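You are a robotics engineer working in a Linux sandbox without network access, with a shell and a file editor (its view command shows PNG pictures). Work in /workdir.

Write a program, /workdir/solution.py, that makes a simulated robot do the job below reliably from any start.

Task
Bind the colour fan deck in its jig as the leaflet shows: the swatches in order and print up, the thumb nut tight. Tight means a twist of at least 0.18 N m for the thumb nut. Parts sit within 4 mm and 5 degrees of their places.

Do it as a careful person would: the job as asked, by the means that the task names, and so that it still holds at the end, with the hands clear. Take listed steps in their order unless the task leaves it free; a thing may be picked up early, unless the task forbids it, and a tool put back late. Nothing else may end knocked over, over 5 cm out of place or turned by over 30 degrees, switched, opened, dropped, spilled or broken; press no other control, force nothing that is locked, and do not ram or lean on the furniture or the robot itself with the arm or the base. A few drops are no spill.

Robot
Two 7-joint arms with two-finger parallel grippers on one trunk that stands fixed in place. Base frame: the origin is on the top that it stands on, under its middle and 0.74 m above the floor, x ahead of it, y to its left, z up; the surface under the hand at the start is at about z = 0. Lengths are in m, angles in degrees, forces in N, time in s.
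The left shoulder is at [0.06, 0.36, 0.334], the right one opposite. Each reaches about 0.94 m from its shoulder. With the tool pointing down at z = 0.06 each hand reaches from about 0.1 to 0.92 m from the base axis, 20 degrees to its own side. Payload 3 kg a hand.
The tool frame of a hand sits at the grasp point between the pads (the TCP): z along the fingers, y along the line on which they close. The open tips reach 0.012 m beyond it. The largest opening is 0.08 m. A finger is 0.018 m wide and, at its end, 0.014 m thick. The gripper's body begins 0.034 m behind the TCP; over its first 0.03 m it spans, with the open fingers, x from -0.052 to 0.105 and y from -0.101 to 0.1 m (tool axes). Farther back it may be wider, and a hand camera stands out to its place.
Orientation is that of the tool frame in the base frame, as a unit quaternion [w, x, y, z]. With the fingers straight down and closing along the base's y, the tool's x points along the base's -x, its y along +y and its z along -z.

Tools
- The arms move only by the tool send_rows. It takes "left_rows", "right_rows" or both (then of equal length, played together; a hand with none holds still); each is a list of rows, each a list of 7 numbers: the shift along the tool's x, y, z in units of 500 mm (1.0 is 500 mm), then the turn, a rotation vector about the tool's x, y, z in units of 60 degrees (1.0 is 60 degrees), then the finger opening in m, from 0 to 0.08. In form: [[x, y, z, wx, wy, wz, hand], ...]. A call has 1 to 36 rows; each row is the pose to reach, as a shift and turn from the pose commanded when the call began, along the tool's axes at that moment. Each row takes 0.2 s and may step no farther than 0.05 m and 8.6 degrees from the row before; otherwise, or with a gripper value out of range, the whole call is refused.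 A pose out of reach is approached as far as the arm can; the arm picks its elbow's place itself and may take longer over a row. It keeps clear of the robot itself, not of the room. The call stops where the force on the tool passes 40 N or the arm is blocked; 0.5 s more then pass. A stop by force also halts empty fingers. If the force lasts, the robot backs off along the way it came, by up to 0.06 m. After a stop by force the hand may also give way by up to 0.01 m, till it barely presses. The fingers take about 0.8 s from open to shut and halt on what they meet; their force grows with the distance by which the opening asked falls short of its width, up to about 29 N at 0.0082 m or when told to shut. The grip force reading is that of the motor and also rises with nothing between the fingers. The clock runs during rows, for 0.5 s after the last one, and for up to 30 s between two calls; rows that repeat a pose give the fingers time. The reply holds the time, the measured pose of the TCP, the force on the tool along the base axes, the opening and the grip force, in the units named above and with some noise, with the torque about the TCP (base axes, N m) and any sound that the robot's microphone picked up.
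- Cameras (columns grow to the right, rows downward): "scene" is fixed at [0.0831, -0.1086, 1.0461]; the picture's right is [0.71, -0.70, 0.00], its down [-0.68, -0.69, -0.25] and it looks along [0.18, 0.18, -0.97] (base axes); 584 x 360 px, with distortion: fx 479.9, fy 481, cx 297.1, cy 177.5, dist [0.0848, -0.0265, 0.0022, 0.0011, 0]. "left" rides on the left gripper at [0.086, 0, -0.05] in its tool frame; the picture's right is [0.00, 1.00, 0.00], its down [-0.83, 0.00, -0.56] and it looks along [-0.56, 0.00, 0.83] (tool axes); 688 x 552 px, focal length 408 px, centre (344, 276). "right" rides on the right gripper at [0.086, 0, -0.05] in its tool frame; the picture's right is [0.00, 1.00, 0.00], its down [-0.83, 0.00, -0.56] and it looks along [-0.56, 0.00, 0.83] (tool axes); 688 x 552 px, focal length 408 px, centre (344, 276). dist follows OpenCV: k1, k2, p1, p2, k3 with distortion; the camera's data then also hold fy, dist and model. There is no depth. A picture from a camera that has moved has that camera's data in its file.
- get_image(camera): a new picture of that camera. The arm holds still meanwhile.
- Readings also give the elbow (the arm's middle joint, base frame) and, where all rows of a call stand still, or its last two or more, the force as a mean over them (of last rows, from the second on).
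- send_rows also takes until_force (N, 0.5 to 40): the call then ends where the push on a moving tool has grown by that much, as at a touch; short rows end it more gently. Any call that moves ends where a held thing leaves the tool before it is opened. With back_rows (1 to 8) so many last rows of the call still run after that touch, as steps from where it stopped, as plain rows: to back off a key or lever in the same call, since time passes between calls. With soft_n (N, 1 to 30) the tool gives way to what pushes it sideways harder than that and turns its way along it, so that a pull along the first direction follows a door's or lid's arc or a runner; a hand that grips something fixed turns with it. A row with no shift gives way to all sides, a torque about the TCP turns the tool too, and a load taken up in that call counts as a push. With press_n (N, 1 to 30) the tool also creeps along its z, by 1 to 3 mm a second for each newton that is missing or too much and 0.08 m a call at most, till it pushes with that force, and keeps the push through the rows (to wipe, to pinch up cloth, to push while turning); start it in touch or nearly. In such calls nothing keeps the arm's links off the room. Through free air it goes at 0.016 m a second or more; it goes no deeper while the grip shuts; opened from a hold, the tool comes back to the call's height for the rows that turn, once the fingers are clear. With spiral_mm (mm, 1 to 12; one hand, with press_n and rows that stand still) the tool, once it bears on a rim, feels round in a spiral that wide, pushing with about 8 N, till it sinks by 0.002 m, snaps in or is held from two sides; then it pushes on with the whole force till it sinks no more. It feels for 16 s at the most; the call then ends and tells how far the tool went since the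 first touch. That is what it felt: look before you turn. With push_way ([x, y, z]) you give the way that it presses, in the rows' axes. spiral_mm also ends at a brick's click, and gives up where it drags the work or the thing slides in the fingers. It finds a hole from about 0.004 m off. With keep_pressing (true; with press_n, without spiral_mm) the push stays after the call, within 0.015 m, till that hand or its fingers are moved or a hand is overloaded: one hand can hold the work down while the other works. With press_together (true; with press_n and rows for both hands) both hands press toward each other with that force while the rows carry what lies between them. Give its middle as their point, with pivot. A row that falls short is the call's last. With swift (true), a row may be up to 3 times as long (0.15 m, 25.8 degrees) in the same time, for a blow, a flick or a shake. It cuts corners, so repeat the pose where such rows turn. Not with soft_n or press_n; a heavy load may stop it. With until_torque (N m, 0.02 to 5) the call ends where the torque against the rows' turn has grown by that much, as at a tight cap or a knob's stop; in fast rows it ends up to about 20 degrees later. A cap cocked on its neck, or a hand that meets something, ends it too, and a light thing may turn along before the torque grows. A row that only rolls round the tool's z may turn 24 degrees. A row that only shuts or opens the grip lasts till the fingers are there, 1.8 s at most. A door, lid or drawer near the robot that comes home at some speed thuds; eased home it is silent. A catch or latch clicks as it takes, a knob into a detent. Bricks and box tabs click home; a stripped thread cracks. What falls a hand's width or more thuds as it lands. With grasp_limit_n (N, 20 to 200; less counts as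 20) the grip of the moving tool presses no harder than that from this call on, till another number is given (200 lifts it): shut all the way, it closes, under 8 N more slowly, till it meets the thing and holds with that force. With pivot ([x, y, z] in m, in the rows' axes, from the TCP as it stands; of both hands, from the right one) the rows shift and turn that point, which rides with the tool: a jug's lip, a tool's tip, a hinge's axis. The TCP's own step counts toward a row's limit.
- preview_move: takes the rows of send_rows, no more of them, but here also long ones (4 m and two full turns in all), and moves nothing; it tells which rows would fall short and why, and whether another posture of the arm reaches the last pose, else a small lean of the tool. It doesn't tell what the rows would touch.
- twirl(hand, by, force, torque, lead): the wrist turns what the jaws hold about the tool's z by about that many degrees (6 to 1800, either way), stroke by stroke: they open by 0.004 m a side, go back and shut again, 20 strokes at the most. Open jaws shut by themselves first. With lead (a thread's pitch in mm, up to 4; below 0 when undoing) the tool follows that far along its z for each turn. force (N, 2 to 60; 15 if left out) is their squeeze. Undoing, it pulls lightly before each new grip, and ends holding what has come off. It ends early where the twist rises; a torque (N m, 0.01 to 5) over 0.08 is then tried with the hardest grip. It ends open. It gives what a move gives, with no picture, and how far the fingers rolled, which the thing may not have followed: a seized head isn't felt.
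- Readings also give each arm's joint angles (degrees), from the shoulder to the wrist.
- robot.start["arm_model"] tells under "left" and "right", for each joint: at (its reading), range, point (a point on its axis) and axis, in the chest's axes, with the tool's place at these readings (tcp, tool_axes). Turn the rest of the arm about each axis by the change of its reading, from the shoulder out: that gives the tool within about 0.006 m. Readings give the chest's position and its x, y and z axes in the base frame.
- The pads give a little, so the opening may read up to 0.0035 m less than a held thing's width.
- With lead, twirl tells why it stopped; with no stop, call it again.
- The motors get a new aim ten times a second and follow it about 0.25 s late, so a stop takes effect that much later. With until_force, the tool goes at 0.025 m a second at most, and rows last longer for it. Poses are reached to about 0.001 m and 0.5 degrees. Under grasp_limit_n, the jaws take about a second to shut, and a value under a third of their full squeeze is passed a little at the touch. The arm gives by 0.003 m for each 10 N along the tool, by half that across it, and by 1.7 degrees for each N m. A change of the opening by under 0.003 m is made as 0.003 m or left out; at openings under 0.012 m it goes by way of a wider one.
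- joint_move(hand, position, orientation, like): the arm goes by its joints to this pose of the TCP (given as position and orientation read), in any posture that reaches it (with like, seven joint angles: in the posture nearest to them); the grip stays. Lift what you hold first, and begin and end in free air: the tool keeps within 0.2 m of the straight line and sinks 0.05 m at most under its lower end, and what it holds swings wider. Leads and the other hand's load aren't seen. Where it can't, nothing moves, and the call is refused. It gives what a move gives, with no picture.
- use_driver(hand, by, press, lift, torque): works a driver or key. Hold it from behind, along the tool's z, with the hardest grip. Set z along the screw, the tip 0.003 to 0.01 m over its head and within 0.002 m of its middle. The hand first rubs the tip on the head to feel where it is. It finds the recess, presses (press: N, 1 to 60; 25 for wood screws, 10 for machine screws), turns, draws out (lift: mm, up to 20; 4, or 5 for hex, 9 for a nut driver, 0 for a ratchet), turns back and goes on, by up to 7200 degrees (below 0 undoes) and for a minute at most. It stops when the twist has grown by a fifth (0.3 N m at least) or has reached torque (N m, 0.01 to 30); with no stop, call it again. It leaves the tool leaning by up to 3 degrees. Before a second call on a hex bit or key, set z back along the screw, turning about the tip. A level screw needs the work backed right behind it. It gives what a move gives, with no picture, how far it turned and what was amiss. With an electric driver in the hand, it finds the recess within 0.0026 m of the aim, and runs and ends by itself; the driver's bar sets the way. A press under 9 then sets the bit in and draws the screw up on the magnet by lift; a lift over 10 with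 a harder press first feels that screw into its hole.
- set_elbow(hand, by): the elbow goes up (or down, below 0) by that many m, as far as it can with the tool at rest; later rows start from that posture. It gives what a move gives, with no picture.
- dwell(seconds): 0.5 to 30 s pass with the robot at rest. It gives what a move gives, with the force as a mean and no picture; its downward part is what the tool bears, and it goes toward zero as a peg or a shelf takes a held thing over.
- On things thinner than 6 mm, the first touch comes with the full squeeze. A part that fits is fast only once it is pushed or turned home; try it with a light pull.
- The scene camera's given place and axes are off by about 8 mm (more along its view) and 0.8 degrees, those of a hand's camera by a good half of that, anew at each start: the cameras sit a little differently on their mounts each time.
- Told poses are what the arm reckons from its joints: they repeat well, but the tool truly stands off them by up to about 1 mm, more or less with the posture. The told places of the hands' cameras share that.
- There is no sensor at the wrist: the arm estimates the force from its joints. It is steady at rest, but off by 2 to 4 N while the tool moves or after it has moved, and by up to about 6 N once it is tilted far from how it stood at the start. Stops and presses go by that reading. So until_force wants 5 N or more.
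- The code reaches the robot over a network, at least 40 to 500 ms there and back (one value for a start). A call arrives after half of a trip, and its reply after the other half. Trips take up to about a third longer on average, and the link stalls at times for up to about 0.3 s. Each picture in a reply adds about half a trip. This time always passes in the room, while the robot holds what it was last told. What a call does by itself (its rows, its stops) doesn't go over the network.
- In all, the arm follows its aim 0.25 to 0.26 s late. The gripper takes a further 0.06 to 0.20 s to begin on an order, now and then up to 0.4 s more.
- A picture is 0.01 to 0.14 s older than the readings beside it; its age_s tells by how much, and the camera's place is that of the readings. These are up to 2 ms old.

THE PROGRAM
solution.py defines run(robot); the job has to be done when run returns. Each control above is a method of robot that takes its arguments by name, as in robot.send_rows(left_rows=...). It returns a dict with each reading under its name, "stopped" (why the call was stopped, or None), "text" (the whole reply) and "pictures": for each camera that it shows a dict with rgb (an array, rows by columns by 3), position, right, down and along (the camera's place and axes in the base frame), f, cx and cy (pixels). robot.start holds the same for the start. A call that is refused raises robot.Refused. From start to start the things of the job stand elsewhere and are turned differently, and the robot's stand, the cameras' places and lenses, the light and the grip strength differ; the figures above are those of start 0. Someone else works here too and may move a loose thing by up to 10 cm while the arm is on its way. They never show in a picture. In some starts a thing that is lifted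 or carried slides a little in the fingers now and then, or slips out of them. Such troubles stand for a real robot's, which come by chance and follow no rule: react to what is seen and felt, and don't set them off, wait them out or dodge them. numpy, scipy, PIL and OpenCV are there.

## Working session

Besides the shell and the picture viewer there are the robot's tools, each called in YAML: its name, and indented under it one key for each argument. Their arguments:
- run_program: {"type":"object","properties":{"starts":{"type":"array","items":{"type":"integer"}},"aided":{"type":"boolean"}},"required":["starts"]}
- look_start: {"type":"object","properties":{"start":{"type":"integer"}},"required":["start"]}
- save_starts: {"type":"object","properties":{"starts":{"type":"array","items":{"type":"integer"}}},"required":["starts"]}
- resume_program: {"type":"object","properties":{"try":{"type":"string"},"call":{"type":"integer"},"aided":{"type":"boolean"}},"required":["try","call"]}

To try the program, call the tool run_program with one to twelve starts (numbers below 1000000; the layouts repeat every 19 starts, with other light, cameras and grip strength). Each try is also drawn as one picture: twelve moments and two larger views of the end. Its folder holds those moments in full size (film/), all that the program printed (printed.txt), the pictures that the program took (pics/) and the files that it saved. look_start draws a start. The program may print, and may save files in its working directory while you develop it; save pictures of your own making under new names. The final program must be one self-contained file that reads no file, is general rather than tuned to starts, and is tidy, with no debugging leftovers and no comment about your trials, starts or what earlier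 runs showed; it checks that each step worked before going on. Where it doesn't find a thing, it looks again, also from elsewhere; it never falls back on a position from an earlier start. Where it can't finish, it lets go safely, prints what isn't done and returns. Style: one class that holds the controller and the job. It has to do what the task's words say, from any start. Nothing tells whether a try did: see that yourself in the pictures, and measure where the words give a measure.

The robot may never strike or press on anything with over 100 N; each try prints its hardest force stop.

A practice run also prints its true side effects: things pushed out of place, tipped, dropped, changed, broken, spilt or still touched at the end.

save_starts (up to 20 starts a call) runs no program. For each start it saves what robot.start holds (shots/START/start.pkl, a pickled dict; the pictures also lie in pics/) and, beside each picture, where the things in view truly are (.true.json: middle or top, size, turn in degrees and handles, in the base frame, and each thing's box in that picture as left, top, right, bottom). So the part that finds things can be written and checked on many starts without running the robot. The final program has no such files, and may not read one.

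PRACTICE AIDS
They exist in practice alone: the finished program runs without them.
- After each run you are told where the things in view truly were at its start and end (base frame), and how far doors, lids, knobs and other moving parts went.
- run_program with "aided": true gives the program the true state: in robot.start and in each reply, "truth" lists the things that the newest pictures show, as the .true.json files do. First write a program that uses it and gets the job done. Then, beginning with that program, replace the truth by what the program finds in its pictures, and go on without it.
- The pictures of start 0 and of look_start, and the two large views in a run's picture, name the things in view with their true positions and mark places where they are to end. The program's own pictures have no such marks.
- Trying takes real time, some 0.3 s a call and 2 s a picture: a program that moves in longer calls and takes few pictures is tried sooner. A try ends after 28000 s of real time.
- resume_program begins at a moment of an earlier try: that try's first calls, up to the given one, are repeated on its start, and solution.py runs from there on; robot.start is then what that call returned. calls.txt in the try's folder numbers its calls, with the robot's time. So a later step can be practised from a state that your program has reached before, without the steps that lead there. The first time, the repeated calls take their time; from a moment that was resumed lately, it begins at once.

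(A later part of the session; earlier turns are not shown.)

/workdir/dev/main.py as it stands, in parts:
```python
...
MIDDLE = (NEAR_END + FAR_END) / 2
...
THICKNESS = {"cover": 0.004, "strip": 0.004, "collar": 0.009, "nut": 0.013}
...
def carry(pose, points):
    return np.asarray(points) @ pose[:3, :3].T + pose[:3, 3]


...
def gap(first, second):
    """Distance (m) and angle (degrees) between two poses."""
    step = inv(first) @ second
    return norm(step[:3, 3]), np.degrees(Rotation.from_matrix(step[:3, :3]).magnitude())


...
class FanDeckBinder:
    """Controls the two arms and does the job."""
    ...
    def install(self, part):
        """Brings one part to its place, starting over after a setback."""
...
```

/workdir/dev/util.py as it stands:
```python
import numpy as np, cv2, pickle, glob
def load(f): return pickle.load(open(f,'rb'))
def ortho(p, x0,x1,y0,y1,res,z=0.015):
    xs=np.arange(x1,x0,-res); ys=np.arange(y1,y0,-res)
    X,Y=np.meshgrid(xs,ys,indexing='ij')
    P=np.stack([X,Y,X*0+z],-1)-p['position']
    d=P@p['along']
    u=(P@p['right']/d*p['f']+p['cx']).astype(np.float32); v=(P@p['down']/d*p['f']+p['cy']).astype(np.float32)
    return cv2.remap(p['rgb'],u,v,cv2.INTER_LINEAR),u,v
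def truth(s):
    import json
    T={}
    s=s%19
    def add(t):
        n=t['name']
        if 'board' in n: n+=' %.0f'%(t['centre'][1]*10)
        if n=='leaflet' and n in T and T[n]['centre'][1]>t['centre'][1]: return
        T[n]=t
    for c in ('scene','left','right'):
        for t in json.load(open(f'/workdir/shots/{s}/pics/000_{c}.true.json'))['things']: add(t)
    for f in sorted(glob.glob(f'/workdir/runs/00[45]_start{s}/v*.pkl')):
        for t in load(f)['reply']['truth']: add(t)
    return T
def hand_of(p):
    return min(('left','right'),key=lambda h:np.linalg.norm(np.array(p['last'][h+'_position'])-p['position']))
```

```bash
cd /workdir; sed -n 480,830p dev/main.py
```

```text
                first, last = box[2 - 2 * axis:4 - 2 * axis]
                points = np.empty((int(np.clip((last - first) / 0.002, 6, 32)), 3))
                points[:, axis] = box[2 * axis + end]
                points[:, 1 - axis] = np.linspace(first + 0.002, last - 0.002, len(points))
                points[:, 2] = bottom if (eye - points[0])[axis] * normal[axis] > 0 else top
                yield points, np.tile(out * normal, (len(points), 1))

        def circle(middle, radius, out, count):
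            return middle + radius * spokes(count), out * spokes(count)

        if shape == "jig":
            edges = [circle((x, y, SCREW_TOP), SCREW_RADIUS, -1, 12) for x, y in JIG_SCREWS]
            edges += rectangle(JIG_LABEL, JIG_BASE_TOP, JIG_BASE_TOP, -1)
            face = patch((-0.068, 0.068, -0.034, 0.034), JIG_BASE_TOP, 30, 2)
        elif shape == "pads":
            across = np.r_[-1, 1][:, None] * (opening / 2 + np.linspace(0.003, 0.009, 10))
            points = np.array([(PAD_EDGE[0], y, PAD_EDGE[1]) for y in across.ravel()])
            edges = [(points, np.tile((1.0, 0, 0), (len(points), 1)))]
            face = points - (0, 0, 0.002)
        elif shape in RINGS:
            inner, outer = RINGS[shape]
            edges = [circle(0, inner, -1, 32), circle(0, outer, 1, 32)]
            face = spokes(24) * (inner + outer) / 2
        else:
            edges = list(rectangle((NEAR_END, FAR_END, -HALF_WIDTH, HALF_WIDTH), 0, -THICKNESS[shape], 1))
            face = patch((NEAR_END + 0.004, FAR_END - 0.004, -0.016, 0.016), 0, 24, 5)
        return np.concatenate([edge[0] for edge in edges]), np.concatenate([edge[1] for edge in edges]), face

    def visible(self, thing, view):
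        """Where in the picture nothing known stands before the thing."""
        if thing.shape == "pads":
            return np.ones_like(view.clear)
        mask = view.clear.copy()
        held = self.held[view.hand]
        if held is not None and held is not thing:
            self.blot(mask, view, carry(view.tool @ held.in_hand, self.corners(held)))
        if thing.shape == "jig":
            for part in self.parts:
                if part is not held and part.pose is not None and (part.done or part.shape == "cover"):
                    self.blot(mask, view, carry(part.pose, self.corners(part)))
        return mask

    def find_edges(self, thing, pose, view, mask, reach):
        """Looks across each expected edge for the place where the face's colour ends."""
        points, outward, face = self.outline(thing.shape, (inv(pose) @ self.camera(view))[:3, 3], view.opening)
        face = self.project(view, carry(pose, face))
        face = face[self.sample(mask, face) > 0.99]
        pixels = self.project(view, carry(pose, points))
        shown = self.sample(mask, pixels) > 0.99
        if len(face) < 4 or not shown.any():
            return None
        points, outward, pixels = points[shown], outward[shown], pixels[shown]
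        along = self.project(view, carry(pose, points + 1e-4 * np.cross(outward, (0, 0, 1)))) - pixels
        along /= norm(along, axis=1, keepdims=True)
        across = along[:, ::-1] * (1, -1)
        out = self.project(view, carry(pose, points + 1e-4 * outward)) - pixels
        across *= np.sign((out * across).sum(1, keepdims=True))

        colours = self.sample(view.rgb, face)
        if thing.shape == "strip":
            colours = colours[hue_gap(colours, thing.colour) < 0.6 * hue_gap(WOOD, thing.colour)]
            if len(colours) < 4:
                return None
        colour = np.median(colours, 0)
        offsets = np.arange(-reach - 5, reach + 5.1, 0.5)
        lines = pixels[:, None] + across[:, None] * offsets[:, None]
        change = np.mean([self.sample(view.rgb, lines + side * along[:, None]) for side in (-1.5, 0, 1.5)], 0) - colour
        if thing.shape == "strip":
            # Shading changes only the brightness, so the side faces count with the top.
            change -= 0.85 * (change @ colour)[..., None] * colour / (colour @ colour)
        change = norm(change, axis=2)
        slope = 2 * ndimage.gaussian_filter1d(change, 2, axis=1, order=1)
        peaks = (slope >= np.roll(slope, 1, 1)) & (slope > np.roll(slope, -1, 1)) & (abs(offsets) <= reach)
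        merit = peaks * (self.sample(mask, lines) > 0.99) * slope / (1 + (np.roll(change, 7, 1) / 20) ** 2)
        merit /= 1 + (offsets / (1.5 * reach)) ** 2
        best, rows = np.clip(merit.argmax(1), 1, len(offsets) - 2), np.arange(len(points))
        before, peak, after = (slope[rows, best + k] for k in (-1, 0, 1))
        offset = offsets[best] + 0.25 * (before - after) / np.minimum(before - 2 * peak + after, -1e-6)
        found = merit[rows, best] > 1.2
        return SimpleNamespace(view=view, points=points[found], across=across[found], expected=len(points),
                               pixels=(pixels + across * offset[:, None])[found])

    def misfit(self, edges, pose, camera=None):
        """How many pixels each found edge lies from where the pose puts it."""
        return ((self.project(edges.view, carry(pose, edges.points), camera) - edges.pixels) * edges.across).sum(1)

    def fit(self, thing, guess, views, spread, reaches=(12, 6, 3)):
        """Fits a thing's edges to pictures. Returns its pose and the share of edges that agree."""
        masks = [self.visible(thing, view) for view in views]
        change = np.zeros(6)

        def errors(trial):
            pose = guess @ nudge(trial)
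            return np.concatenate([self.misfit(edges, pose) for edges in found] + [trial / spread])

        for reach in reaches:
            found = [self.find_edges(thing, guess @ nudge(change), view, mask, reach)
                     for view, mask in zip(views, masks)]
            found = [edges for edges in found if edges is not None]
            if sum(len(edges.points) for edges in found) < 16:
                return guess, 0.0
            change = self.minimise(errors, change, reach / 5)
        agreeing = (abs(errors(change)[:-6]) < 1.2).sum()
        return guess @ nudge(change), agreeing / sum(edges.expected for edges in found)

    @staticmethod
    def minimise(errors, values, scale):
        """Least squares that discounts stray edges; the last errors are one prior for each value."""
        def loss(squares):
            rho = np.array([np.log1p(squares), 1 / (1 + squares), np.zeros_like(squares)])
            rho[0, -len(values):], rho[1, -len(values):] = squares[-len(values):], 1
            return rho

        return least_squares(errors, values, loss=loss, f_scale=scale, max_nfev=20, ftol=1e-4).x

    def calibrate(self, hand):
        """Finds how the camera really sits, from the finger pads and from circling over a swatch."""
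        swatches = [part for part in self.parts[1:9] if part.pose is not None]
        foot = self.arm[hand]["point"][0, :2]
        swatches.sort(key=lambda part: abs(norm(self.middle(part)[:2] - foot) - 0.52)
                      + abs(self.middle(part)[0] - 0.32))
        pads = SimpleNamespace(shape="pads")
        for part in swatches[:3]:
            above = frame(self.middle(part) + (0, 0, 0.11))
            stations = [above @ downward((0, y, 0), yaw) for y, yaw in ((0, -80), (0, 80), (0.05, 0), (-0.05, 0))]
            try:
                self.go_above(hand, stations[2:3], stations[3:])
            except Setback:
                continue
            views = []
            for station in stations:
                if self.in_reach(hand, station):
                    self.move(hand, station, rest=2)
                    views.append(self.look(hand))
            if len(views) < 3:
                continue
            values, spread = np.zeros(12), np.r_[4, 4, 4, 0.5, 0.5, 0.5, FLAT[:3], 0.05, 0.05, FLAT[5]]
            guess = self.spot(part, views[-1])[0]
            guess = self.fit(part, guess, views[-1:], FLAT)[0]

            def errors(trial):
                mount, pose = nudge(trial[:6]), guess @ nudge(trial[6:])
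                return np.concatenate([self.misfit(edges, pose if thing is part else edges.view.tool,
                                                   edges.view.told @ mount) for thing, edges in found]
                                      + [trial / spread])

            for reach in (36, 18, 8, 3):
                found = [(thing, self.find_edges(thing, pose, view, self.visible(thing, view), reach))
                         for view in views for thing, pose in ((part, guess @ nudge(values[6:])), (pads, view.tool))]
                found = [(thing, edges) for thing, edges in found if edges is not None]
                values = self.minimise(errors, values, reach / 5)
                self.mount_error[hand] = nudge(values[:6])
            if (abs(errors(values)) < 1.2).sum() > 70 * len(views):
                return
            self.mount_error[hand] = np.eye(4)
        raise Setback(f"the {hand} camera could not be calibrated")

    # ---------------------------------------------------------------- finding things

    @staticmethod
    def middle(part):
        return carry(part.pose, (MIDDLE if part.shape in ("strip", "cover") else 0, 0, 0))

    @staticmethod
    def likeness(thing, rgb):
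        """From 1 where a colour is the thing's to 0 where it is not."""
        light = rgb.sum(-1) / sum(thing.colour)
        off = hue_gap(rgb, thing.colour)
        if thing.shape == "jig":
            return np.clip((1.35 - light) / 0.3, 0, 1) * np.clip((0.08 - off) / 0.03, 0, 1)
        if thing.shape == "cover":
            return np.clip((1.6 - light) / 0.4, 0, 1) * np.clip((0.075 - off) / 0.04, 0, 1)
        rivals = [WOOD, JIG_COLOUR] + [colour for _, _, colour in PARTS[1:10] if colour != thing.colour]
        rival = np.min([hue_gap(rgb, colour) for colour in rivals], 0)
        return np.clip(0.5 + (rival - off) / 0.04, 0, 1) * np.clip((light - 0.4) / 0.15, 0, 1)

    @staticmethod
    def match(evidence, points, step, pattern, radius, yaws):
        """Slides and turns a pattern over a map; returns the best pose and its score, 1 at most."""
        axis = np.arange(-int(radius / step), int(radius / step) + 1) * step
        x, y = np.meshgrid(axis, axis, indexing="ij")
        best = (np.eye(4), -np.inf)
        for yaw in yaws:
            cos, sin = np.cos(np.radians(yaw)), np.sin(np.radians(yaw))
            kernel = np.float32(pattern(x * cos + y * sin, y * cos - x * sin))
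            scores = cv2.filter2D(np.float32(evidence), -1, kernel / abs(kernel).sum(),
                                  borderType=cv2.BORDER_CONSTANT)
            if scores.max() > best[1]:
                best = (frame(points[np.unravel_index(scores.argmax(), scores.shape)], yaw), scores.max())
        return best

    def brightness(self, view, pose, points):
        return self.sample(view.rgb, self.project(view, carry(pose, points))).mean(-1)

    def print_strength(self, view, pose):
        """How much the brightness varies where a strip in this pose has its lettering."""
        values = np.concatenate([self.brightness(view, pose, patch(box, 0, 40, 6)) for box in PRINT_BOXES])
        return abs(values - np.median(values)).mean() / (np.median(values) + 1)

    def right_way_round(self, part, pose, views):
        """Of a plate's pose and the one turned end for end, the one with the hole or post in place."""
        def evidence(trial, view):
            if part.shape == "cover":
                return self.print_strength(view, trial)
            hole, around = (self.sample(view.rgb, self.project(view, carry(trial, spokes(12) * radius)))
                            for radius in (0.002, 0.009))
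            return norm(hole - np.median(around, 0), axis=1).mean()

        return max((pose, pose @ frame((2 * MIDDLE, 0, 0), 180)),
                   key=lambda trial: sum(evidence(trial, view) for view in views))

    def spot(self, thing, view, box=WORKSPACE):
        """The likeliest rough pose of a plate or the jig in one picture, and a score up to 1."""
        is_jig = thing.shape == "jig"
        rgb, valid, points = self.top_view(view, JIG_BASE_TOP if is_jig else JIG_BED_TOP, 0.003, box)
        shape = JIG_BOX if is_jig else (NEAR_END - MIDDLE, FAR_END - MIDDLE, -HALF_WIDTH, HALF_WIDTH)
        evidence = (2 * ndimage.grey_closing(self.likeness(thing, rgb), 3) - 1) * valid
        pose, score = self.match(evidence, points, 0.003,
                                 lambda x, y: 2.0 * within(x, y, shape) - within(x, y, shape, 0.011),
                                 0.11 if is_jig else 0.082, range(-90, 90, 5))
        if not is_jig:
            return pose @ frame((-MIDDLE, 0, 0)), score

        def fittings(x, y):
            screws = sum(np.hypot(x - a, y - b) < SCREW_RADIUS for a, b in JIG_SCREWS)
            bright, rim = 3.0 * screws + within(x, y, JIG_LABEL), within(x, y, JIG_BOX) & (abs(x) > 0.066)
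            return bright - rim * bright.sum() / rim.sum()

        rgb, valid, points = self.top_view(view, JIG_BASE_TOP, 0.001, self.around(pose[:3, 3], 0.11))
        yaws = [yaw_of(pose) + half + turn for half in (0, 180) for turn in range(-8, 9)]
        return self.match(np.minimum(rgb[..., 2], 160) * valid, points, 0.001, fittings, 0.094, yaws)[0], score

    @staticmethod
    def around(point, radius):
        return point[0] - radius, point[0] + radius, point[1] - radius, point[1] + radius

    def spot_rings(self, part, view, z=0.011):
        """Rough poses of what looks like this ring, with scores: a dark hole in an even, round face."""
        inner, outer = RINGS[part.shape]
        rgb, valid, points = self.top_view(view, z, 0.001)
        light = np.log(rgb.mean(-1) + 10)
        pit = ndimage.gaussian_filter(light, 5) - ndimage.gaussian_filter(light, 2)
        pits = (pit == ndimage.maximum_filter(pit, 9)) & (pit > 0.08) & (ndimage.minimum_filter(valid, 15) > 0)
        found = []
        for point in points[pits]:
            hole, face, inside, outside = (self.sample(view.rgb, self.project(view, point + spokes(24) * radius))
                                           for radius in (inner / 3, (inner + outer) / 2, outer - 0.002, outer + 0.003))
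            colour = np.median(face, 0)
            depth = 1 - hole.mean() / (np.percentile(face.mean(1), 15) + 1)
            uneven = np.percentile(norm(np.r_[face, inside] - colour, axis=1), 80) / norm(colour + 1)
            rim = np.percentile(hue_gap(outside, colour), 25)
            own = hue_gap(colour, part.colour) / (hue_gap(colour, WOOD) + 0.01)
            score = min(depth / 0.4, 1) * min(rim / 0.04, 1) * np.clip(1.5 - uneven / 0.3, 0, 1) * np.clip(2 - own, 0, 1)
            if score > 0.2:
                found.append((frame(point), score))
        return found

    def sightings(self, thing, views):
        """Poses where the pictures show the thing, the most credible first."""
        found = []
        for view in views:
            if thing.shape in RINGS:
                found += self.spot_rings(thing, view)
                continue
            pose, score = self.spot(thing, view)
            if score > 0.35:
                pose, share = self.fit(thing, pose, [view], FLAT, (3, 2) if thing.shape == "jig" else (8, 4, 3))
                if thing.shape != "jig":
                    pose = self.right_way_round(thing, pose, [view])
                found.append((pose, score * (0.5 + share)))
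        if thing.shape in RINGS:
            found = [(pose, score + 0.3 * sum(other for at, other in found if gap(pose, at)[0] < 0.008)
                      - 5 * max(gap(pose, self.jig.pose)[0] - 0.45, 0)) for pose, score in found]
        poses = []
        for pose, score in sorted(found, key=lambda item: -item[1]):
            if score > 0 and all(gap(pose, kept)[0] > 0.015 for kept in poses):
                poses.append(pose)
        return poses

    def survey(self, shift=0.0):
        """Pictures of the whole table from above."""
        stations = (("right", 0.24, -0.08), ("right", 0.40, -0.36), ("right", 0.42, -0.10),
                    ("left", 0.24, 0.18), ("left", 0.42, 0.16), ("left", 0.36, 0.52))
        return [self.look_at(hand, np.array([x - shift, y + shift, 0]), 0.46) for hand, x, y in stations]

    def note_places(self, views):
        for thing in [self.jig] + [part for part in self.parts if not part.done]:
            if self.jig.pose is not None or thing is self.jig:
                thing.pose = next(iter(self.sightings(thing, views)), None)

    def map_clutter(self, views):
        """Heights up to which something foreign to the job may stand, on a 5 mm grid."""
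        x, y = np.meshgrid(np.arange(*WORKSPACE[:2], 0.005), np.arange(*WORKSPACE[2:], 0.005), indexing="ij")
        levels = np.arange(0.02, 0.121, 0.01)
        taken, seen = np.ones((len(levels), *x.shape), bool), np.zeros((len(levels), *x.shape), bool)
        for view in views:
            foreign = np.float32(hue_gap(cv2.GaussianBlur(view.rgb, (0, 0), 1.5), WOOD) > 0.06)
            for thing in [self.jig] + self.parts:
                if thing.pose is not None:
                    self.blot(foreign, view, carry(thing.pose, self.corners(thing)))
            foreign = ndimage.grey_closing(ndimage.grey_opening(foreign, 7), 9)
            for level, z in enumerate(levels):
                pixels = self.project(view, np.stack([x, y, np.full_like(x, z)], -1))
                valid = self.sample(view.clear, pixels) > 0.99
                taken[level] &= ~valid | (self.sample(foreign, pixels) > 0.5)
                seen[level] |= valid
        self.clutter = ndimage.maximum_filter(((taken & seen) * levels[:, None, None]).max(0), 3)

    def nearest_hand(self, point):
        """The hand to which a point is handiest."""
        return min(HANDS, key=lambda hand: abs(norm(point[:2] - self.arm[hand]["point"][0, :2]) - 0.52))

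    def measure(self, part, guess, views):
        """The part's pose from close pictures, or None where they do not show it near the guess."""
        if part.shape in RINGS:
            found = [item for item in self.spot_rings(part, views[-1]) if gap(item[0], guess)[0] < 0.13]
            if not found:
                return None
            start = max(found, key=lambda item: item[1] - 5 * gap(item[0], guess)[0])[0]
            pose, share = self.fit(part, start, views, (10, 10, 4, 0.5, 0.5, 0.1), (8, 4, 3))
            return pose if share > 0.5 else None
        start, score = self.spot(part, views[-1], self.around(guess[:3, 3], 0.22))
        if score < 0.3:
            return None
        pose, share = self.fit(part, start, views, LOOSE, (16, 8, 4, 3))
        for roll, pitch in ((12, 0), (-12, 0), (0, 12), (0, -12)):
            if share < 0.85:
                tilted = start @ frame((MIDDLE, 0, 0), 0, pitch, roll) @ frame((-MIDDLE, 0, 0))
                pose, share = max((pose, share), self.fit(part, tilted, views, LOOSE, (24, 12, 6, 3)),
                                  key=lambda result: result[1])
        return self.right_way_round(part, pose, views) if share > 0.5 else None

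    def inspect(self, part, guess):
        """Looks closely from two sides at where the part is thought to be. Returns whether it is there."""
        point = carry(guess, (0 if part.shape in RINGS else MIDDLE, 0, 0))
        point[2] = min(point[2], 0.03)
        hand = self.nearest_hand(point)
        views = [self.look_at(hand, point, 0.23, (yaw, 0.5 * yaw), (-5, -15)) for yaw in (-70, 70)]
        pose = self.measure(part, guess, views)
        if pose is not None:
            part.pose, part.view = pose, views[-1]
        return pose is not None

    def search(self, part):
        """Finds a part anew: where it was, around there, then all over the table."""
        def looks():
            if part.pose is not None:
                point = self.middle(part) * (1, 1, 0)
                yield [self.look_at(self.nearest_hand(point), point, 0.38, (0, -40, 40), (-34, -20))]
            yield self.survey(0.03)
            yield self.survey(-0.04)
```

```bash
cd /workdir; sed -n 830,1160p dev/main.py
```

```text
            yield self.survey(-0.04)

        for views in looks():
            if any(self.inspect(part, guess) for guess in self.sightings(part, views)[:3]):
                return
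        part.pose = None
        raise Setback(f"the {part.name} is nowhere to be seen")

    # -------------------------------------------------------------- choosing a grasp

    def seat(self, part, hand=None):
        """Where the part belongs, as that hand has seen the jig."""
        top = JIG_BED_TOP + sum(THICKNESS[shape] for _, shape, _ in PARTS[:self.rank(part) + 1])
        return self.jig_seen_by.get(hand, self.jig.pose) @ frame((*self.post, top))

    @staticmethod
    def rank(part):
        return [name for name, _, _ in PARTS].index(part.name)

    @staticmethod
    def over(pose, grasp):
        """The tool pose that holds a part at carrying height over the given pose."""
        return raised(pose @ grasp, CARRY_HEIGHT - pose[2, 3] + FAR_END * max(-pose[2, 0], 0))

    def grasps(self, part):
        """Ways to take the part: tool pose in its frame, cost, and whether it can be fitted so."""
        def height(lean, below):
            tip = FINGERTIP * np.cos(np.radians(lean)) + 0.007 * abs(np.sin(np.radians(lean)))
            return tip - THICKNESS[part.shape] - below

        if part.shape == "cover":
            return [(downward((0, 0, POST_LENGTH - 0.007), yaw, lean),
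                     abs(lean) / 15 + 0.3 * abs(np.sin(np.radians(yaw))), True)
                    for yaw in range(0, 360, 30) for lean in (0, -20, -40)]
        if part.shape in RINGS:
            return [(downward((0, 0, height(lean, -0.0015)), yaw, lean), abs(lean) / 12, lean == 0)
                    for yaw in range(0, 360, 15) for lean in (0, -18, -32)]
        on_ribs = self.middle(part)[2] > RIB_TOP + 0.001
        return [(downward((along, 0, height(lean, 0.003 if on_ribs else -0.0006)), yaw, lean),
                 abs(lean) / (12 if on_ribs else 6) + abs(along - 0.038) / 0.02, yaw == 0)
                for yaw in (0, 180) for along in (0.03, 0.038, 0.047, 0.056, 0.065) for lean in (0, -10, -20, 10)]

    def crowding(self, part, tool):
        """A cost for how far the hand in this pose reaches into the things around."""
        body = np.r_[patch((-0.024, 0.024, -0.1, 0.1), -0.036, 4, 21), patch((-0.04, 0.04, -0.1, 0.1), -0.07, 2, 21),
                     patch((0.07, 0.105, -0.018, 0.018), -0.036, 5, 5), patch((-0.01, 0.01, -0.04, 0.04), -0.01, 2, 9)]
        points = carry(tool, body)
        cells = np.int32(((points[:, :2] - WORKSPACE[::2]) / 0.005).round())
        heights = np.maximum(self.clutter[tuple(np.clip(cells, 0, np.subtract(self.clutter.shape, 1)).T)], 0.02)
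        uprights = JIG_PINS + (((*self.post, POST_TOP),) if part.shape != "cover" else ())
        hard = 0.0
        for top in carry(self.jig.pose, uprights):
            near = norm(points[:, :2] - top[:2], axis=1) < 0.014
            hard = max(hard, np.max(top[2] + 0.004 - points[near, 2], initial=0))
        return np.sqrt(np.maximum(heights + 0.005 - points[:, 2], 0).sum() / 0.1) + hard / 0.002

    def roughness(self, part, tool):
        """A cost for edges in the picture where the fingertips are to come down."""
        if part.shape == "cover" or part.view is None:
            return 0.0
        half, cost = GRIP_WIDTH[part.shape] / 2, 0.0
        for side in (-1, 1):
            points = carry(tool, patch((-0.012, 0.012, side * (half + 0.005), side * (half + 0.022)), FINGERTIP, 13, 9))
            points[:, 2] = max(self.middle(part)[2] - THICKNESS[part.shape], BOARD_TOP)
            pixels = self.project(part.view, points).reshape(13, 9, 2)
            light = np.log(self.sample(part.view.rgb, pixels) + 10)
            steps = np.hypot(*np.gradient(light, axis=(0, 1))).max(2)
            steps *= ndimage.minimum_filter(self.sample(part.view.clear, pixels), 3) > 0.99
            cost += np.maximum(steps - 0.05, 0).mean() / 0.008
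        return cost

    def choose_grasp(self, part, refused):
        """The best hand and grasp, and a place to set the part down first where it needs a new grasp."""
        grasps, costs, direct = (np.array(column) for column in zip(*self.grasps(part)))
        costs = costs + [self.crowding(part, part.pose @ grasp) + self.roughness(part, part.pose @ grasp)
                         for grasp in grasps]

        def effort(hand, pose, which):
            result = np.full(len(grasps), np.inf)
            if which.any():
                result[which] = self.postures(hand, pose @ grasps[which],
                                              [self.over(pose, grasp) for grasp in grasps[which]])[1]
            return result

        def setting(hand, pose, which):
            result = effort(hand, pose, which)
            if part.shape in RINGS:
                leans = grasps[:, 2, 2].round(3)
                result = np.array([result[leans == lean].min() for lean in leans])
            return result

        taking, fitting, options = {}, {}, []
        for hand in HANDS:
            taking[hand] = costs + effort(hand, part.pose, np.isfinite(costs))
            for failed_hand, failed in refused:
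                alike = [gap(part.pose @ grasp, failed) for grasp in grasps]
                taking[hand] += [3 * (failed_hand == hand and off < 0.012 and turn < 17) for off, turn in alike]
            fitting[hand] = setting(hand, self.seat(part), direct)
            options.append((taking[hand] + fitting[hand] + 0.3 * (self.tool(hand)[2, 3] > 0.5), hand, None))
        if min(option[0].min() for option in options) > 6 and part.shape != "cover":
            for slot in self.free_slots:
                if part.shape in RINGS:
                    slot = frame((*carry(slot, (MIDDLE, 0, 0))[:2], BOARD_TOP + THICKNESS[part.shape]))
                cramped = np.array([self.crowding(part, slot @ grasp) for grasp in grasps])
                onward = min((effort(hand, slot, direct) + fitting[hand] + cramped).min() for hand in HANDS)
                if onward < 5:
                    options += [(taking[hand] + setting(hand, slot, np.isfinite(taking[hand])) + onward + 5, hand, slot)
                                for hand in HANDS]
        total, hand, slot = min(options, key=lambda option: option[0].min())
        if not np.isfinite(total.min()):
            raise Setback(f"no arm reaches the {part.name}")
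        return hand, grasps[total.argmin()], slot

    # ---------------------------------------------------------------------- handling

    def take(self, part, refused):
        """Picks the part up. Returns the hand, and the place to set it down if it needs a new grasp."""
        hand, grasp, slot = self.choose_grasp(part, refused)
        refused.append((hand, part.pose @ grasp))
        self.go_above(hand, [part.pose @ grasp], [self.over(part.pose, grasp)])
        refused.pop()
        self.opening[hand] = GRIP_WIDTH[part.shape] + (0.022 if part.shape == "cover" else 0.009)
        is_ring = part.shape in RINGS
        spread = (5, 5, 2, 0.3, 0.3, 0.01) if is_ring else (5, 5, 3, 1.5, 1.5, 3)
        views = []
        for clearance in (0.03 if part.shape == "cover" else 0.02, 0.0, None):
            if not views:
                self.move(hand, self.aim[hand], rest=2)
            views.append(self.look(hand))
            pose, share = self.fit(part, part.pose, views[-1:], spread, (20, 10, 5, 3))
            if share < 0.5 or gap(pose, part.pose)[0] > 0.008:
                raise Setback(f"the {part.name} is no longer where it was")
            if len(views) > 1:
                together, agreeing = self.fit(part, part.pose, views, spread, (10, 5, 3))
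                pose = together if agreeing > 0.8 * share else pose
            part.pose = pose
            if clearance is None:
                break
            goal = raised(part.pose @ grasp, clearance)
            if not clearance:
                self.settle(hand, raised(goal, 0.014 + 0.01 * (part.shape == "cover")))
            if not self.move(hand, goal, 0.005, until_force=8):
                if gap(goal, self.tool(hand))[0] > 0.004:
                    refused.append((hand, part.pose @ grasp))
                    raise Setback(f"something is in the way beside the {part.name}")
                self.move(hand, raised(self.aim[hand], 0.0005))
        if gap(part.pose @ grasp, views[-1].tool)[0] > 0.005:
            raise Setback(f"the {part.name} has shifted under the hand")
        lying = part.pose
        part.in_hand = inv(views[-1].tool) @ part.pose
        self.set_fingers(hand, 0.0)
        self.held[hand] = part
        refused.append((hand, lying @ grasp))
        self.check_hold(hand)
        self.move(hand, raised(self.aim[hand], 0.02), 0.005, rest=0)
        refused.pop()
        self.move(hand, self.over(lying, grasp), 0.02, rest=0)
        if part.shape == "strip" and tilt_of(lying) < 2 and abs(lying[2, 3] - RIB_TOP - THICKNESS["strip"]) < 0.003:
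            if all(gap(lying, known)[0] > 0.02 for known in self.free_slots):
                self.free_slots.append(frame(lying[:3, 3], yaw_of(lying)))
        return hand, slot

    def remeasure_in_hand(self, hand, view):
        """Updates how the held part sits between the fingers."""
        part = self.held[hand]
        spread = (2, 2, 0.5, 1, 1, 0.01) if part.shape in RINGS else (4, 4, 2, 2, 3, 3)
        results = []
        for reaches in ((12, 6, 3), (50, 25, 12, 6, 3)):
            results.append(self.fit(part, view.tool @ part.in_hand, [view], spread, reaches))
            if results[-1][1] > 0.9:
                break
        pose, share = max(results, key=lambda result: result[1])
        if share > 0.4:
            part.pose, part.in_hand = pose, inv(view.tool) @ pose
        return share > 0.4

    def remeasure_jig(self, views):
        hand = views[0].hand
        pose, share = self.fit(self.jig, self.jig_seen_by.get(hand, self.jig.pose), views, FIXED, (7, 4, 3))
        if share > 0.5:
            self.jig_seen_by[hand] = pose
        return share > 0.5

    def bring_over(self, hand, place):
        """Carries the held part over a place. Returns the place, turned as suits the arm for a ring."""
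        part = self.held[hand]
        grasp = inv(part.in_hand)
        places = [place @ frame(yaw=yaw) for yaw in (range(0, 360, 20) if part.shape in RINGS else (0,))]
        tools = [option @ grasp for option in places]
        # With the camera on the robot's side, the jig's label is in view.
        penalties = np.array([1 + tool[0, 0] for tool in tools])
        return places[self.go_above(hand, tools, [self.over(option, grasp) for option in places], penalties)]

    def set_down(self, hand, place):
        """Lays the held part down on a free place."""
        part = self.held[hand]
        place = self.bring_over(hand, place)
        self.remeasure_in_hand(hand, self.look(hand))
        self.move(hand, raised(place, 0.02) @ inv(part.in_hand), 0.005, until_force=8)
        self.move(hand, raised(place, -0.001) @ inv(part.in_hand), 0.002, until_force=6)
        self.let_go(hand)
        self.rise(hand)

    def line_up(self, hand, height, aside):
        """Holds the part with its underside at that height over its place; returns the tool's seated pose."""
        part = self.held[hand]

        def seated():
            seat = self.seat(part, hand) @ frame((*aside, 0))
            if part.shape in RINGS:
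                seat = frame(seat[:3, 3], yaw_of(part.pose))
            return seat @ inv(part.in_hand)

        lift = height + THICKNESS[part.shape] - (inv(self.jig.pose) @ self.seat(part))[2, 3]
        for margin in (0.004, 0.0):
            view = self.look(hand)
            if not self.remeasure_in_hand(hand, view):
                raise Setback(f"the {part.name} sits askew in the fingers")
            self.remeasure_jig([view])
            self.settle(hand, raised(seated(), lift + margin))
        return seated(), lift

    def lay_cover(self, hand):
        """Lowers the back cover between the jig's pins."""
        for height in (JIG_PINS[-1][2] + 0.006, JIG_PINS[0][2] + 0.004):
            seated, lift = self.line_up(hand, height, (0, 0))
            if not self.move(hand, raised(seated, max(lift - 0.035, -0.003)), 0.002, until_force=7):
                break
        if self.tool(hand)[2, 3] - seated[2, 3] > 0.003:
            raise Setback("the back cover caught on a pin")
        self.let_go(hand)

    def thread_on(self, hand):
        """Puts the held part's hole over the post and takes it down to the stack."""
        part = self.held[hand]
        for aside in np.r_[np.zeros((2, 3)), 0.0015 * spokes(6)][:, :2]:
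            seated, lift = self.line_up(hand, POST_TOP + 0.003, aside)
            if self.move(hand, raised(seated, lift - 0.011), 0.001, rest=0, until_force=6):
                break
            self.move(hand, raised(seated, lift + 0.006), 0.004, rest=2)
        else:
            raise Setback(f"the {part.name} does not go over the post")
        self.post = self.post + 0.7 * aside
        # The fingertips stop just short of the stack.
        tips = carry(seated, [(x, 0, FINGERTIP) for x in (-0.007, 0.007)])[:, 2].min()
        stack = self.seat(part, hand)[2, 3] - THICKNESS[part.shape]
        self.move(hand, raised(seated, max(stack + 0.0008 - tips, 0.0005)), 0.004, until_force=8)
        self.let_go(hand)

    def screw_on(self, hand):
        """Sets the nut on the post and turns it down tight."""
        seated, lift = self.line_up(hand, POST_TOP + 0.003, (0, 0))
        raise KeyboardInterrupt

    def confirm(self, hand, part):
        """Looks whether the part lies in its place."""
        self.opening[hand] = 0.08 if self.tool(hand)[2, 3] > 0.09 else self.opening[hand]
        self.move(hand, raised(self.aim[hand], 0.135 - self.aim[hand][2, 3]), 0.02, rest=2)
        views = [self.look(hand)]
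        part.pose, part.done = self.seat(part, hand), True
        if part.shape == "cover":
            views.append(self.look_at(hand, self.jig.pose[:3, 3], 0.21, (0, -20, 20), (-15,)))
        self.remeasure_jig(views)
        seat = self.seat(part, hand)
        spread = (1, 1, 3, 0.3, 0.3, 0.01) if part.shape in RINGS else (1.5, 1.5, 3, 1, 2, 3)
        part.pose, share = self.fit(part, seat, views, spread, (8, 4, 3))
        off, turned = gap(seat, part.pose)
        part.done = share > 0.5 and off < 0.003 and turned < 3.5
        if not part.done:
            raise Setback(f"the {part.name} does not lie in its place")
        if part.shape == "cover":
            self.post = self.post + (inv(seat) @ part.pose)[:2, 3]

    # ---------------------------------------------------------------------- the job

    def prepare(self):
        """Finds the jig and the parts, and calibrates the cameras."""
        views = []
        for shift in (0.0, 0.04, -0.04):
            views += self.survey(shift)
            self.note_places(views)
            if self.jig.pose is not None:
                break
        else:
            raise Setback("the jig is nowhere to be seen")
        for hand in HANDS:
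            self.calibrate(hand)
        self.note_places(views)
        self.map_clutter(views)

    def install(self, part):
        """Brings one part to its place, starting over after a setback."""
        refused, lost = [], part.pose is None
        for attempt in range(8):
            try:
                if lost or (part.shape != "strip" and not self.inspect(part, part.pose)):
                    self.search(part)
                hand, slot = self.take(part, refused)
                lost = False
                if slot is not None:
                    self.set_down(hand, slot)
                    part.view = None
                    continue
                self.bring_over(hand, self.seat(part, hand))
                self.move(hand, self.aim[hand])
                {"cover": self.lay_cover, "nut": self.screw_on}.get(part.shape, self.thread_on)(hand)
                self.confirm(hand, part)
                return
            except Setback as setback:
                print(f"{part.name}: {setback}")
                if part.pose is None or any(self.held.values()):
                    raise
                lost = True
        raise Setback(f"the {part.name} could not be fitted")

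    def run(self):
        try:
            self.prepare()
            for part in self.parts:
                self.install(part)
        except Setback as setback:
            print(f"Stopped: {setback}. Not done:", ", ".join(part.name for part in self.parts if not part.done))


def run(robot):
    FanDeckBinder(robot).run()
```

```bash
cd /workdir; cat dev/offline.py dev/t_survey.py dev/show.sh dev/log.sh dev/mont.py
```

```text
import sys; sys.path.insert(0,'/workdir/dev')
from util import *
import main; from main import *
TT=pickle.load(open('/workdir/dev/truth.pkl','rb'))
class Fake:
    def __init__(s,st): s.start=load(f'/workdir/shots/{st}/start.pkl')
    def get_image(s,camera): return {'pictures':{camera:s.pic}}
def surveyed(st):
    r=Fake(st); b=FanDeckBinder(r); V=[]
    P=[load(f) for f in sorted(glob.glob(f'/workdir/runs/00[45]_start{st}/v*over.pkl'))]
    for i in (2,1,3,4,0):
        r.pic=P[i]; V.append(b.look(hand_of(P[i])))
    return b,V
from offline import *
import time
for st in map(int,sys.argv[1:]):
    t=time.time(); b,V=surveyed(st); b.note_places(V); T=TT[st]; out=[]
    j=np.array(T['sign arch']['centre'][:2])+(-0.144,0.439)
    out.append('jig %s %.1f'%(((b.jig.pose[:2,3]-j)*1000).round(),yaw_of(b.jig.pose)))
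    for p in b.parts:
        if p.pose is None: out.append(p.name+' MISSING'); continue
        e=norm(b.middle(p)[:2]-T[p.name]['centre'][:2])*1000; a=0 if p.shape in RINGS else (yaw_of(p.pose)-T[p.name]['yaw']-90+180)%360-180
        out.append('%.0f'%e if e<13 and abs(a)<4 else f'{p.name} BAD {e:.0f} {a:.0f}')
    print(st,' '.join(out),'rings',[len(b.sightings(p,V)) for p in b.parts[-2:]],'%.0fs'%(time.time()-t))
#!/bin/bash
# show.sh cols scale [from] [count]: montage of newest run's hand pictures
d=$(ls -d /workdir/runs/* | tail -1)
f=($(ls $d/pics/*.png | grep -v 000_ | sort)); python3 /workdir/dev/mont.py /tmp/a.png $1 $2 ${f[@]:${3:-0}:${4:-99}}
#!/bin/bash
grep -v -E '^(left_|chest|clock|right_(joint|elbow|ori|pos|mean))' $(ls -d /workdir/runs/* | tail -1)/log.txt | sed -E 's/\[[-0-9., ]{35,}\]//; s/.size.: [^]]*\]//; s/.box.*//; s/^right to//; s/the force on the tool changed by.*tool got/FORCE/; s/\[\{.name.: [^,]*,//' | cut -c1-${1:-200}
import sys, cv2, numpy as np, glob
def mont(files, out, cols=2, scale=1.0):
    ims=[cv2.imread(f) if isinstance(f,str) else f for f in files]
    h=max(i.shape[0] for i in ims); w=max(i.shape[1] for i in ims)
    o=[]
    for f,i in zip(files,ims):
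        c=np.zeros((h,w,3),np.uint8); c[:i.shape[0],:i.shape[1]]=i
        c=cv2.resize(c,None,fx=scale,fy=scale,interpolation=cv2.INTER_CUBIC if scale>1 else cv2.INTER_AREA)
        if isinstance(f,str): cv2.putText(c,'/'.join(f.split('/')[-3:]).replace('pics/',''),(4,14),0,0.45,(0,255,255),1)
        o.append(c)
    while len(o)%cols: o.append(o[0]*0)
    cv2.imwrite(out,np.vstack([np.hstack(o[j:j+cols]) for j in range(0,len(o),cols)]))
if __name__=='__main__':
    mont(sys.argv[4:],sys.argv[1],int(sys.argv[2]),float(sys.argv[3]))
```

```bash
cd /workdir; cat dev/base.py | head -70; cat dev/util.py; ls runs/008_start0 | head -30; head -5 runs/008_start0/calls.txt; df -h /workdir | tail -1; du -sh runs
```

```text
import numpy as np, cv2, pickle
from scipy.spatial.transform import Rotation as Rot

def down(yaw=0.0, pitch=0.0):
    """Tool orientation: fingers down, camera toward the robot at yaw 0; pitch > 0 tips the fingers forward."""
    return (Rot.from_euler('z', yaw, degrees=True) * Rot.from_euler('y', 180 - pitch, degrees=True)).as_matrix()

class Ctl:
    def __init__(s, robot):
        s.r = robot; s.last = robot.start; s.n = 0; s.cmd = {h: s.pose(h) for h in ('left', 'right')}
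    def pose(s, h):
        w, x, y, z = s.last[h + '_orientation']
        return np.array(s.last[h + '_position']), Rot.from_quat([x, y, z, w]).as_matrix()
    def move(s, h, p, R=None, grip=None, step=0.045, **kw):
        p0, R0 = s.cmd[h]
        R = R0 if R is None else R
        if grip is not None: setattr(s, 'g' + h, grip)
        g = getattr(s, 'g' + h, 0.08)
        d = R0.T @ (np.array(p) - p0); w = Rot.from_matrix(R0.T @ R).as_rotvec(degrees=True)
        n = int(max(1, np.ceil(np.linalg.norm(d) / step), np.ceil(np.linalg.norm(w) / 8)))
        rows = [list(d * k / n / 0.5) + list(w * k / n / 60) + [g] for k in range(1, n + 1)]
        rows += [rows[-1]] * kw.pop('hold', 1)
        s.last = s.r.send_rows(**{h + '_rows': [[float(v) for v in r] for r in rows]}, **kw)
        p1, R1 = s.pose(h)
        s.cmd[h] = (np.array(p, float), R)
        if s.last['stopped']:
            u = np.array(p) - p0; u /= max(np.linalg.norm(u), 1e-9); s.cmd[h] = (p0 + u * ((p1 - p0) @ u), R)
        log(h, 'to', np.round(p, 4), 'err mm', np.round((p1 - p) * 1000, 1), 'deg', np.round(Rot.from_matrix(R1 @ R.T).as_rotvec(degrees=True), 2), s.last['stopped'], s.last[h + '_force'], s.last[h+'_opening'], s.last[h + '_joint angles'], s.last['clock'])
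        return s.last
    def jmove(s, h, p, R, like=None):
        x, y, z, w = Rot.from_matrix(R).as_quat()
        s.last = s.r.joint_move(hand=h, position=[float(v) for v in p], orientation=[float(v) for v in (w, x, y, z)], like=like or s.last[h + '_joint angles'])
        s.cmd[h] = (np.array(p, float), R); log('jmove', np.round((s.pose(h)[0] - p) * 1000, 1), s.last['stopped'], s.last['clock'])
    def pic(s, h, name=None):
        r = s.r.get_image(camera=h)
        p = dict(r['pictures'][h]); p['reply'] = {k: v for k, v in r.items() if k != 'pictures'}; p['last'] = {k: v for k, v in s.last.items() if k != 'pictures'}
        pickle.dump(p, open(f'v{s.n:03d}_{name or h}.pkl', 'wb')); s.n += 1
        return p
    def look(s, h, target, dist, yaw=0, pitch=0, name=None):
        R = down(yaw, pitch)
        along = R @ np.array([-0.5619, 0, 0.8273])
        cam = np.array(target) - along * dist
        s.move(h, cam - R @ np.array([0.086, 0, -0.05]), R)
        return s.pic(h, name)

def log(*a):
    with open('log.txt', 'a') as f: print(*a, file=f)

def preview(c, h, poses):
    p0, R0 = c.pose(h)
    rows = [[float(v) for v in list(R0.T @ (np.array(p) - p0) / 0.5) + list(Rot.from_matrix(R0.T @ R).as_rotvec(degrees=True) / 60) + [0.055]] for p, R in poses]
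    try:
        return c.r.preview_move(**{h + '_rows': rows})
    except c.r.Refused as e:
        return {'text': 'REFUSED ' + str(e)}

def settle(c, h, p, R, n=2):
    for k in range(n):
        c.move(h, p, R, hold=2)
def state(c, name):
    log(name, [t for t in c.last['truth'] if t['name'] == name])
import numpy as np, cv2, pickle, glob
def load(f): return pickle.load(open(f,'rb'))
def ortho(p, x0,x1,y0,y1,res,z=0.015):
    xs=np.arange(x1,x0,-res); ys=np.arange(y1,y0,-res)
    X,Y=np.meshgrid(xs,ys,indexing='ij')
    P=np.stack([X,Y,X*0+z],-1)-p['position']
    d=P@p['along']
    u=(P@p['right']/d*p['f']+p['cx']).astype(np.float32); v=(P@p['down']/d*p['f']+p['cy']).astype(np.float32)
    return cv2.remap(p['rgb'],u,v,cv2.INTER_LINEAR),u,v
def truth(s):
    import json
    T={}
    s=s%19
    def add(t):
        n=t['name']
        if 'board' in n: n+=' %.0f'%(t['centre'][1]*10)
        if n=='leaflet' and n in T and T[n]['centre'][1]>t['centre'][1]: return
        T[n]=t
    for c in ('scene','left','right'):
        for t in json.load(open(f'/workdir/shots/{s}/pics/000_{c}.true.json'))['things']: add(t)
    for f in sorted(glob.glob(f'/workdir/runs/00[45]_start{s}/v*.pkl')):
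        for t in load(f)['reply']['truth']: add(t)
    return T
def hand_of(p):
    return min(('left','right'),key=lambda h:np.linalg.norm(np.array(p['last'][h+'_position'])-p['position']))
calls.txt
film
film.png
log.txt
pics
printed.txt
solution.py
v000_right.pkl
1 1.6 s send_rows
2 4.3 s send_rows
3 6.1 s send_rows
4 8.4 s send_rows
5 9.6 s send_rows
/dev/vda        252G  1.8G   80G   3% /
332M	runs
```

View /workdir/start0/pics/000_scene.png

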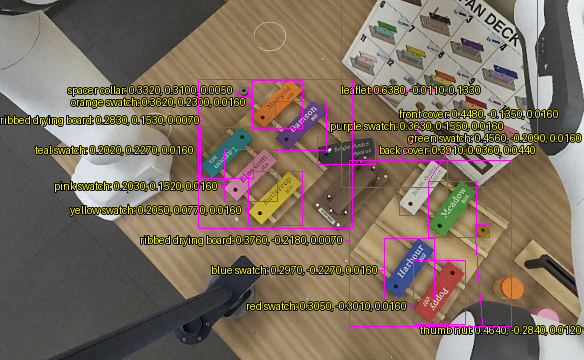

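```bash
cd /workdir; cat > dev/hooks.py <<'EOF'


# ======================= development hooks (never in the final file) =======================
import pickle as _pk, time as _time, traceback as _tb, base64 as _b64, zlib as _zl
np.set_printoptions(suppress=True, linewidth=200)
_T = {}


def _log(*a):
    with open("log.txt", "a") as f:
        print(*a, file=f)


def _p(pose):
    e = Rotation.from_matrix(pose[:3, :3]).as_euler("ZYX", degrees=True)
    return "[%.1f %.1f %.1f | %.1f %.1f %.1f]" % (*(pose[:3, 3] * 1000), *e)


class _Proxy:
    def __init__(s, robot):
        s.r, s.n, s.start, s.Refused, s.clock = robot, 0, robot.start, robot.Refused, 0

    def __getattr__(s, name):
        def call(**kw):
            s.n += 1
            try:
                out = getattr(s.r, name)(**kw)
            except s.Refused as e:
                _log("   #%d %s REFUSED %s" % (s.n, name, e))
                raise
            for t in out.get("truth") or []:
                _T[t["name"]] = t
            s.clock = out.get("clock", s.clock)
            hand = kw.get("hand") or ("left" if "left_rows" in kw else "right")
            if name == "preview_move":
                if "fall short" in out["text"]:
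                    _log("   #%d preview %s" % (s.n, out["text"][:300]))
            elif name != "get_image":
                extra = {k: v for k, v in kw.items() if not k.endswith("rows") and k not in ("hand", "position", "orientation", "like")}
                _log("   #%d %.0fs %s %s %s at %s F %s op %.4f g %.0f %s %s" % (
                    s.n, s.clock, name[:5], hand[0], extra or "", (np.array(out[hand + "_position"]) * 1000).round(1), out[hand + "_force"],
                    out[hand + "_opening"], out[hand + "_grip_force"], ("STOP " + out["stopped"][:110]) if out["stopped"] else "",
                    [l for l in out["text"].split("\n") if "sound" in l or "heard" in l] or ""))
                if name == "twirl" or "spiral_mm" in kw or "press_n" in kw or "until_torque" in kw:
                    _log("      TEXT", " / ".join(l for l in out["text"].split("\n") if not l.startswith(("left_", "right_", "chest", "clock")))[:700], out[hand + "_wrist_torque"])
            return out
        return call


def _wrap(name, after=None, before=None):
    old = getattr(FanDeckBinder, name)

    def new(self, *a, **k):
        if before:
            before(self, *a, **k)
        try:
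            out = old(self, *a, **k)
        except Setback as e:
            if not getattr(e, "logged", 0):
                e.logged = 1
                _log("SETBACK in", name, e)
            raise
        if after:
            after(self, out, *a, **k)
        return out
    setattr(FanDeckBinder, name, new)


def _state(self):
    st = {k: v for k, v in self.__dict__.items() if k != "robot"}
    return _zl.compress(_pk.dumps(st), 1)


def _light(self):
    keep = [(p, p.view) for p in self.parts]
    for p in self.parts:
        p.view = None
    clutter, self.clutter = self.clutter, None
    out = _state(self)
    self.clutter = clutter
    for p, v in keep:
        p.view = v
    return out


def _looked(self, view, hand):
    view.n = self.robot.n
    cv2.imwrite("v%04d.png" % view.n, np.uint8(np.clip(view.rgb / self.gain[hand], 0, 255).round())[..., ::-1])
    _pk.dump(({k: (np.packbits(v > 0) if k == "clear" else v) for k, v in view.__dict__.items() if k != "rgb"}, _light(self), dict(_T)), open("v%04d.pkl" % view.n, "wb"))
    _log("   #%d look %s" % (view.n, hand))


def _fitted(self, out, thing, guess, views, spread, *a):
    pose, share = out
    true = ""
    if thing.name in _T:
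        t = _T[thing.name]
        mid = carry(pose, (MIDDLE if thing.shape in ("strip", "cover") else 0, 0, -THICKNESS[thing.shape] / 2))
        true = "vs truth %s" % ((mid - t["centre"]) * 1000).round(1)
    _log("  fit %s v%s %s share %.2f moved %.1f mm %.1f deg %s" % (thing.name, [v.n for v in views], _p(pose), share, gap(pose, guess)[0] * 1000, gap(pose, guess)[1], true))


def _mark(self, part):
    _log("== install", part.name, "call", self.robot.n, "clock", self.robot.clock, "real %.0f cpu %.0f" % (_time.time() - _T0, _time.process_time()))
    open("state%04d.bin" % self.robot.n, "wb").write(_state(self))


def _step(name):
    def before(self, *a, **k):
        _log(" -", name, *[getattr(x, "name", x) for x in a if isinstance(x, (str, SimpleNamespace)) and not hasattr(x, "rgb")], "call", self.robot.n)
        if name in ("screw_on",):
            open("state%04d.bin" % self.robot.n, "wb").write(_state(self))
    return before


_wrap("look", _looked)
_wrap("fit", _fitted)
_wrap("install", None, _mark)
_wrap("choose_grasp", lambda s, o, *a: _log("  grasp", o[0], _p(o[1]), "slot", None if o[2] is None else _p(o[2])))
_wrap("calibrate", lambda s, o, h: _log("  calibrated", h, _p(s.mount_error[h])))
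_wrap("remeasure_in_hand", lambda s, o, h, *a: _log("  in hand", _p(s.held[h].in_hand)))
for _n in _STEPS:
    if hasattr(FanDeckBinder, _n):
        _wrap(_n, None, _step(_n))


def run(robot):
    global _T0
    _T0 = _time.time()
    proxy = _Proxy(robot)
    try:
        if _RESUME:
            b = FanDeckBinder.__new__(FanDeckBinder)
            b.__dict__.update(_pk.loads(_zl.decompress(_b64.b64decode(_RESUME))))
            b.robot = proxy
            proxy.n = _CALL
            _resumed(b)
        else:
            FanDeckBinder(proxy).run()
    except BaseException:
        _log(_tb.format_exc())
        print("CRASH", _tb.format_exc()[-300:])
    _log("END calls", proxy.n, "clock", proxy.clock, "real %.0f cpu %.0f" % (_time.time() - _T0, _time.process_time()))
EOF
cat > dev/build.py <<'EOF'
#!/usr/bin/env python3
"""build.py [run call [extra.py]] : solution.py = main.py + hooks (+ resumed state)"""
import sys, base64
a=sys.argv[1:]
src=open('/workdir/dev/main.py').read()
head='\n\n_STEPS = "survey inspect search take bring_over set_down lay_cover thread_on screw_on confirm park give_up check_deck put_aside turn_over".split()\n'
if len(a)>=2:
    head+='_RESUME = %r\n_CALL = %d\n'%(base64.b64encode(open(f'/workdir/runs/{a[0]}/state{int(a[1]):04d}.bin','rb').read()).decode(),int(a[1]))
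    head+='def _resumed(b):\n    b.prepare = lambda: None\n    b.run()\n'
else: head+='_RESUME = None\n'
out=src+head+open('/workdir/dev/hooks.py').read()
if len(a) in (1,3): out+='\n'+open(a[-1]).read()
open('/workdir/solution.py','w').write(out)
compile(out,'solution.py','exec')
EOF
chmod +x dev/build.py
python3 - <<'EOF'
import re
s=open('/workdir/dev/main.py').read()
s=s.replace("""            for part in self.parts:
                self.install(part)
""","""            for part in self.parts:
                if not part.done:
                    self.install(part)
""")
open('/workdir/dev/main.py','w').write(s)
EOF
dev/build.py; wc solution.py
```

```text
 1303  7601 65757 solution.py
```

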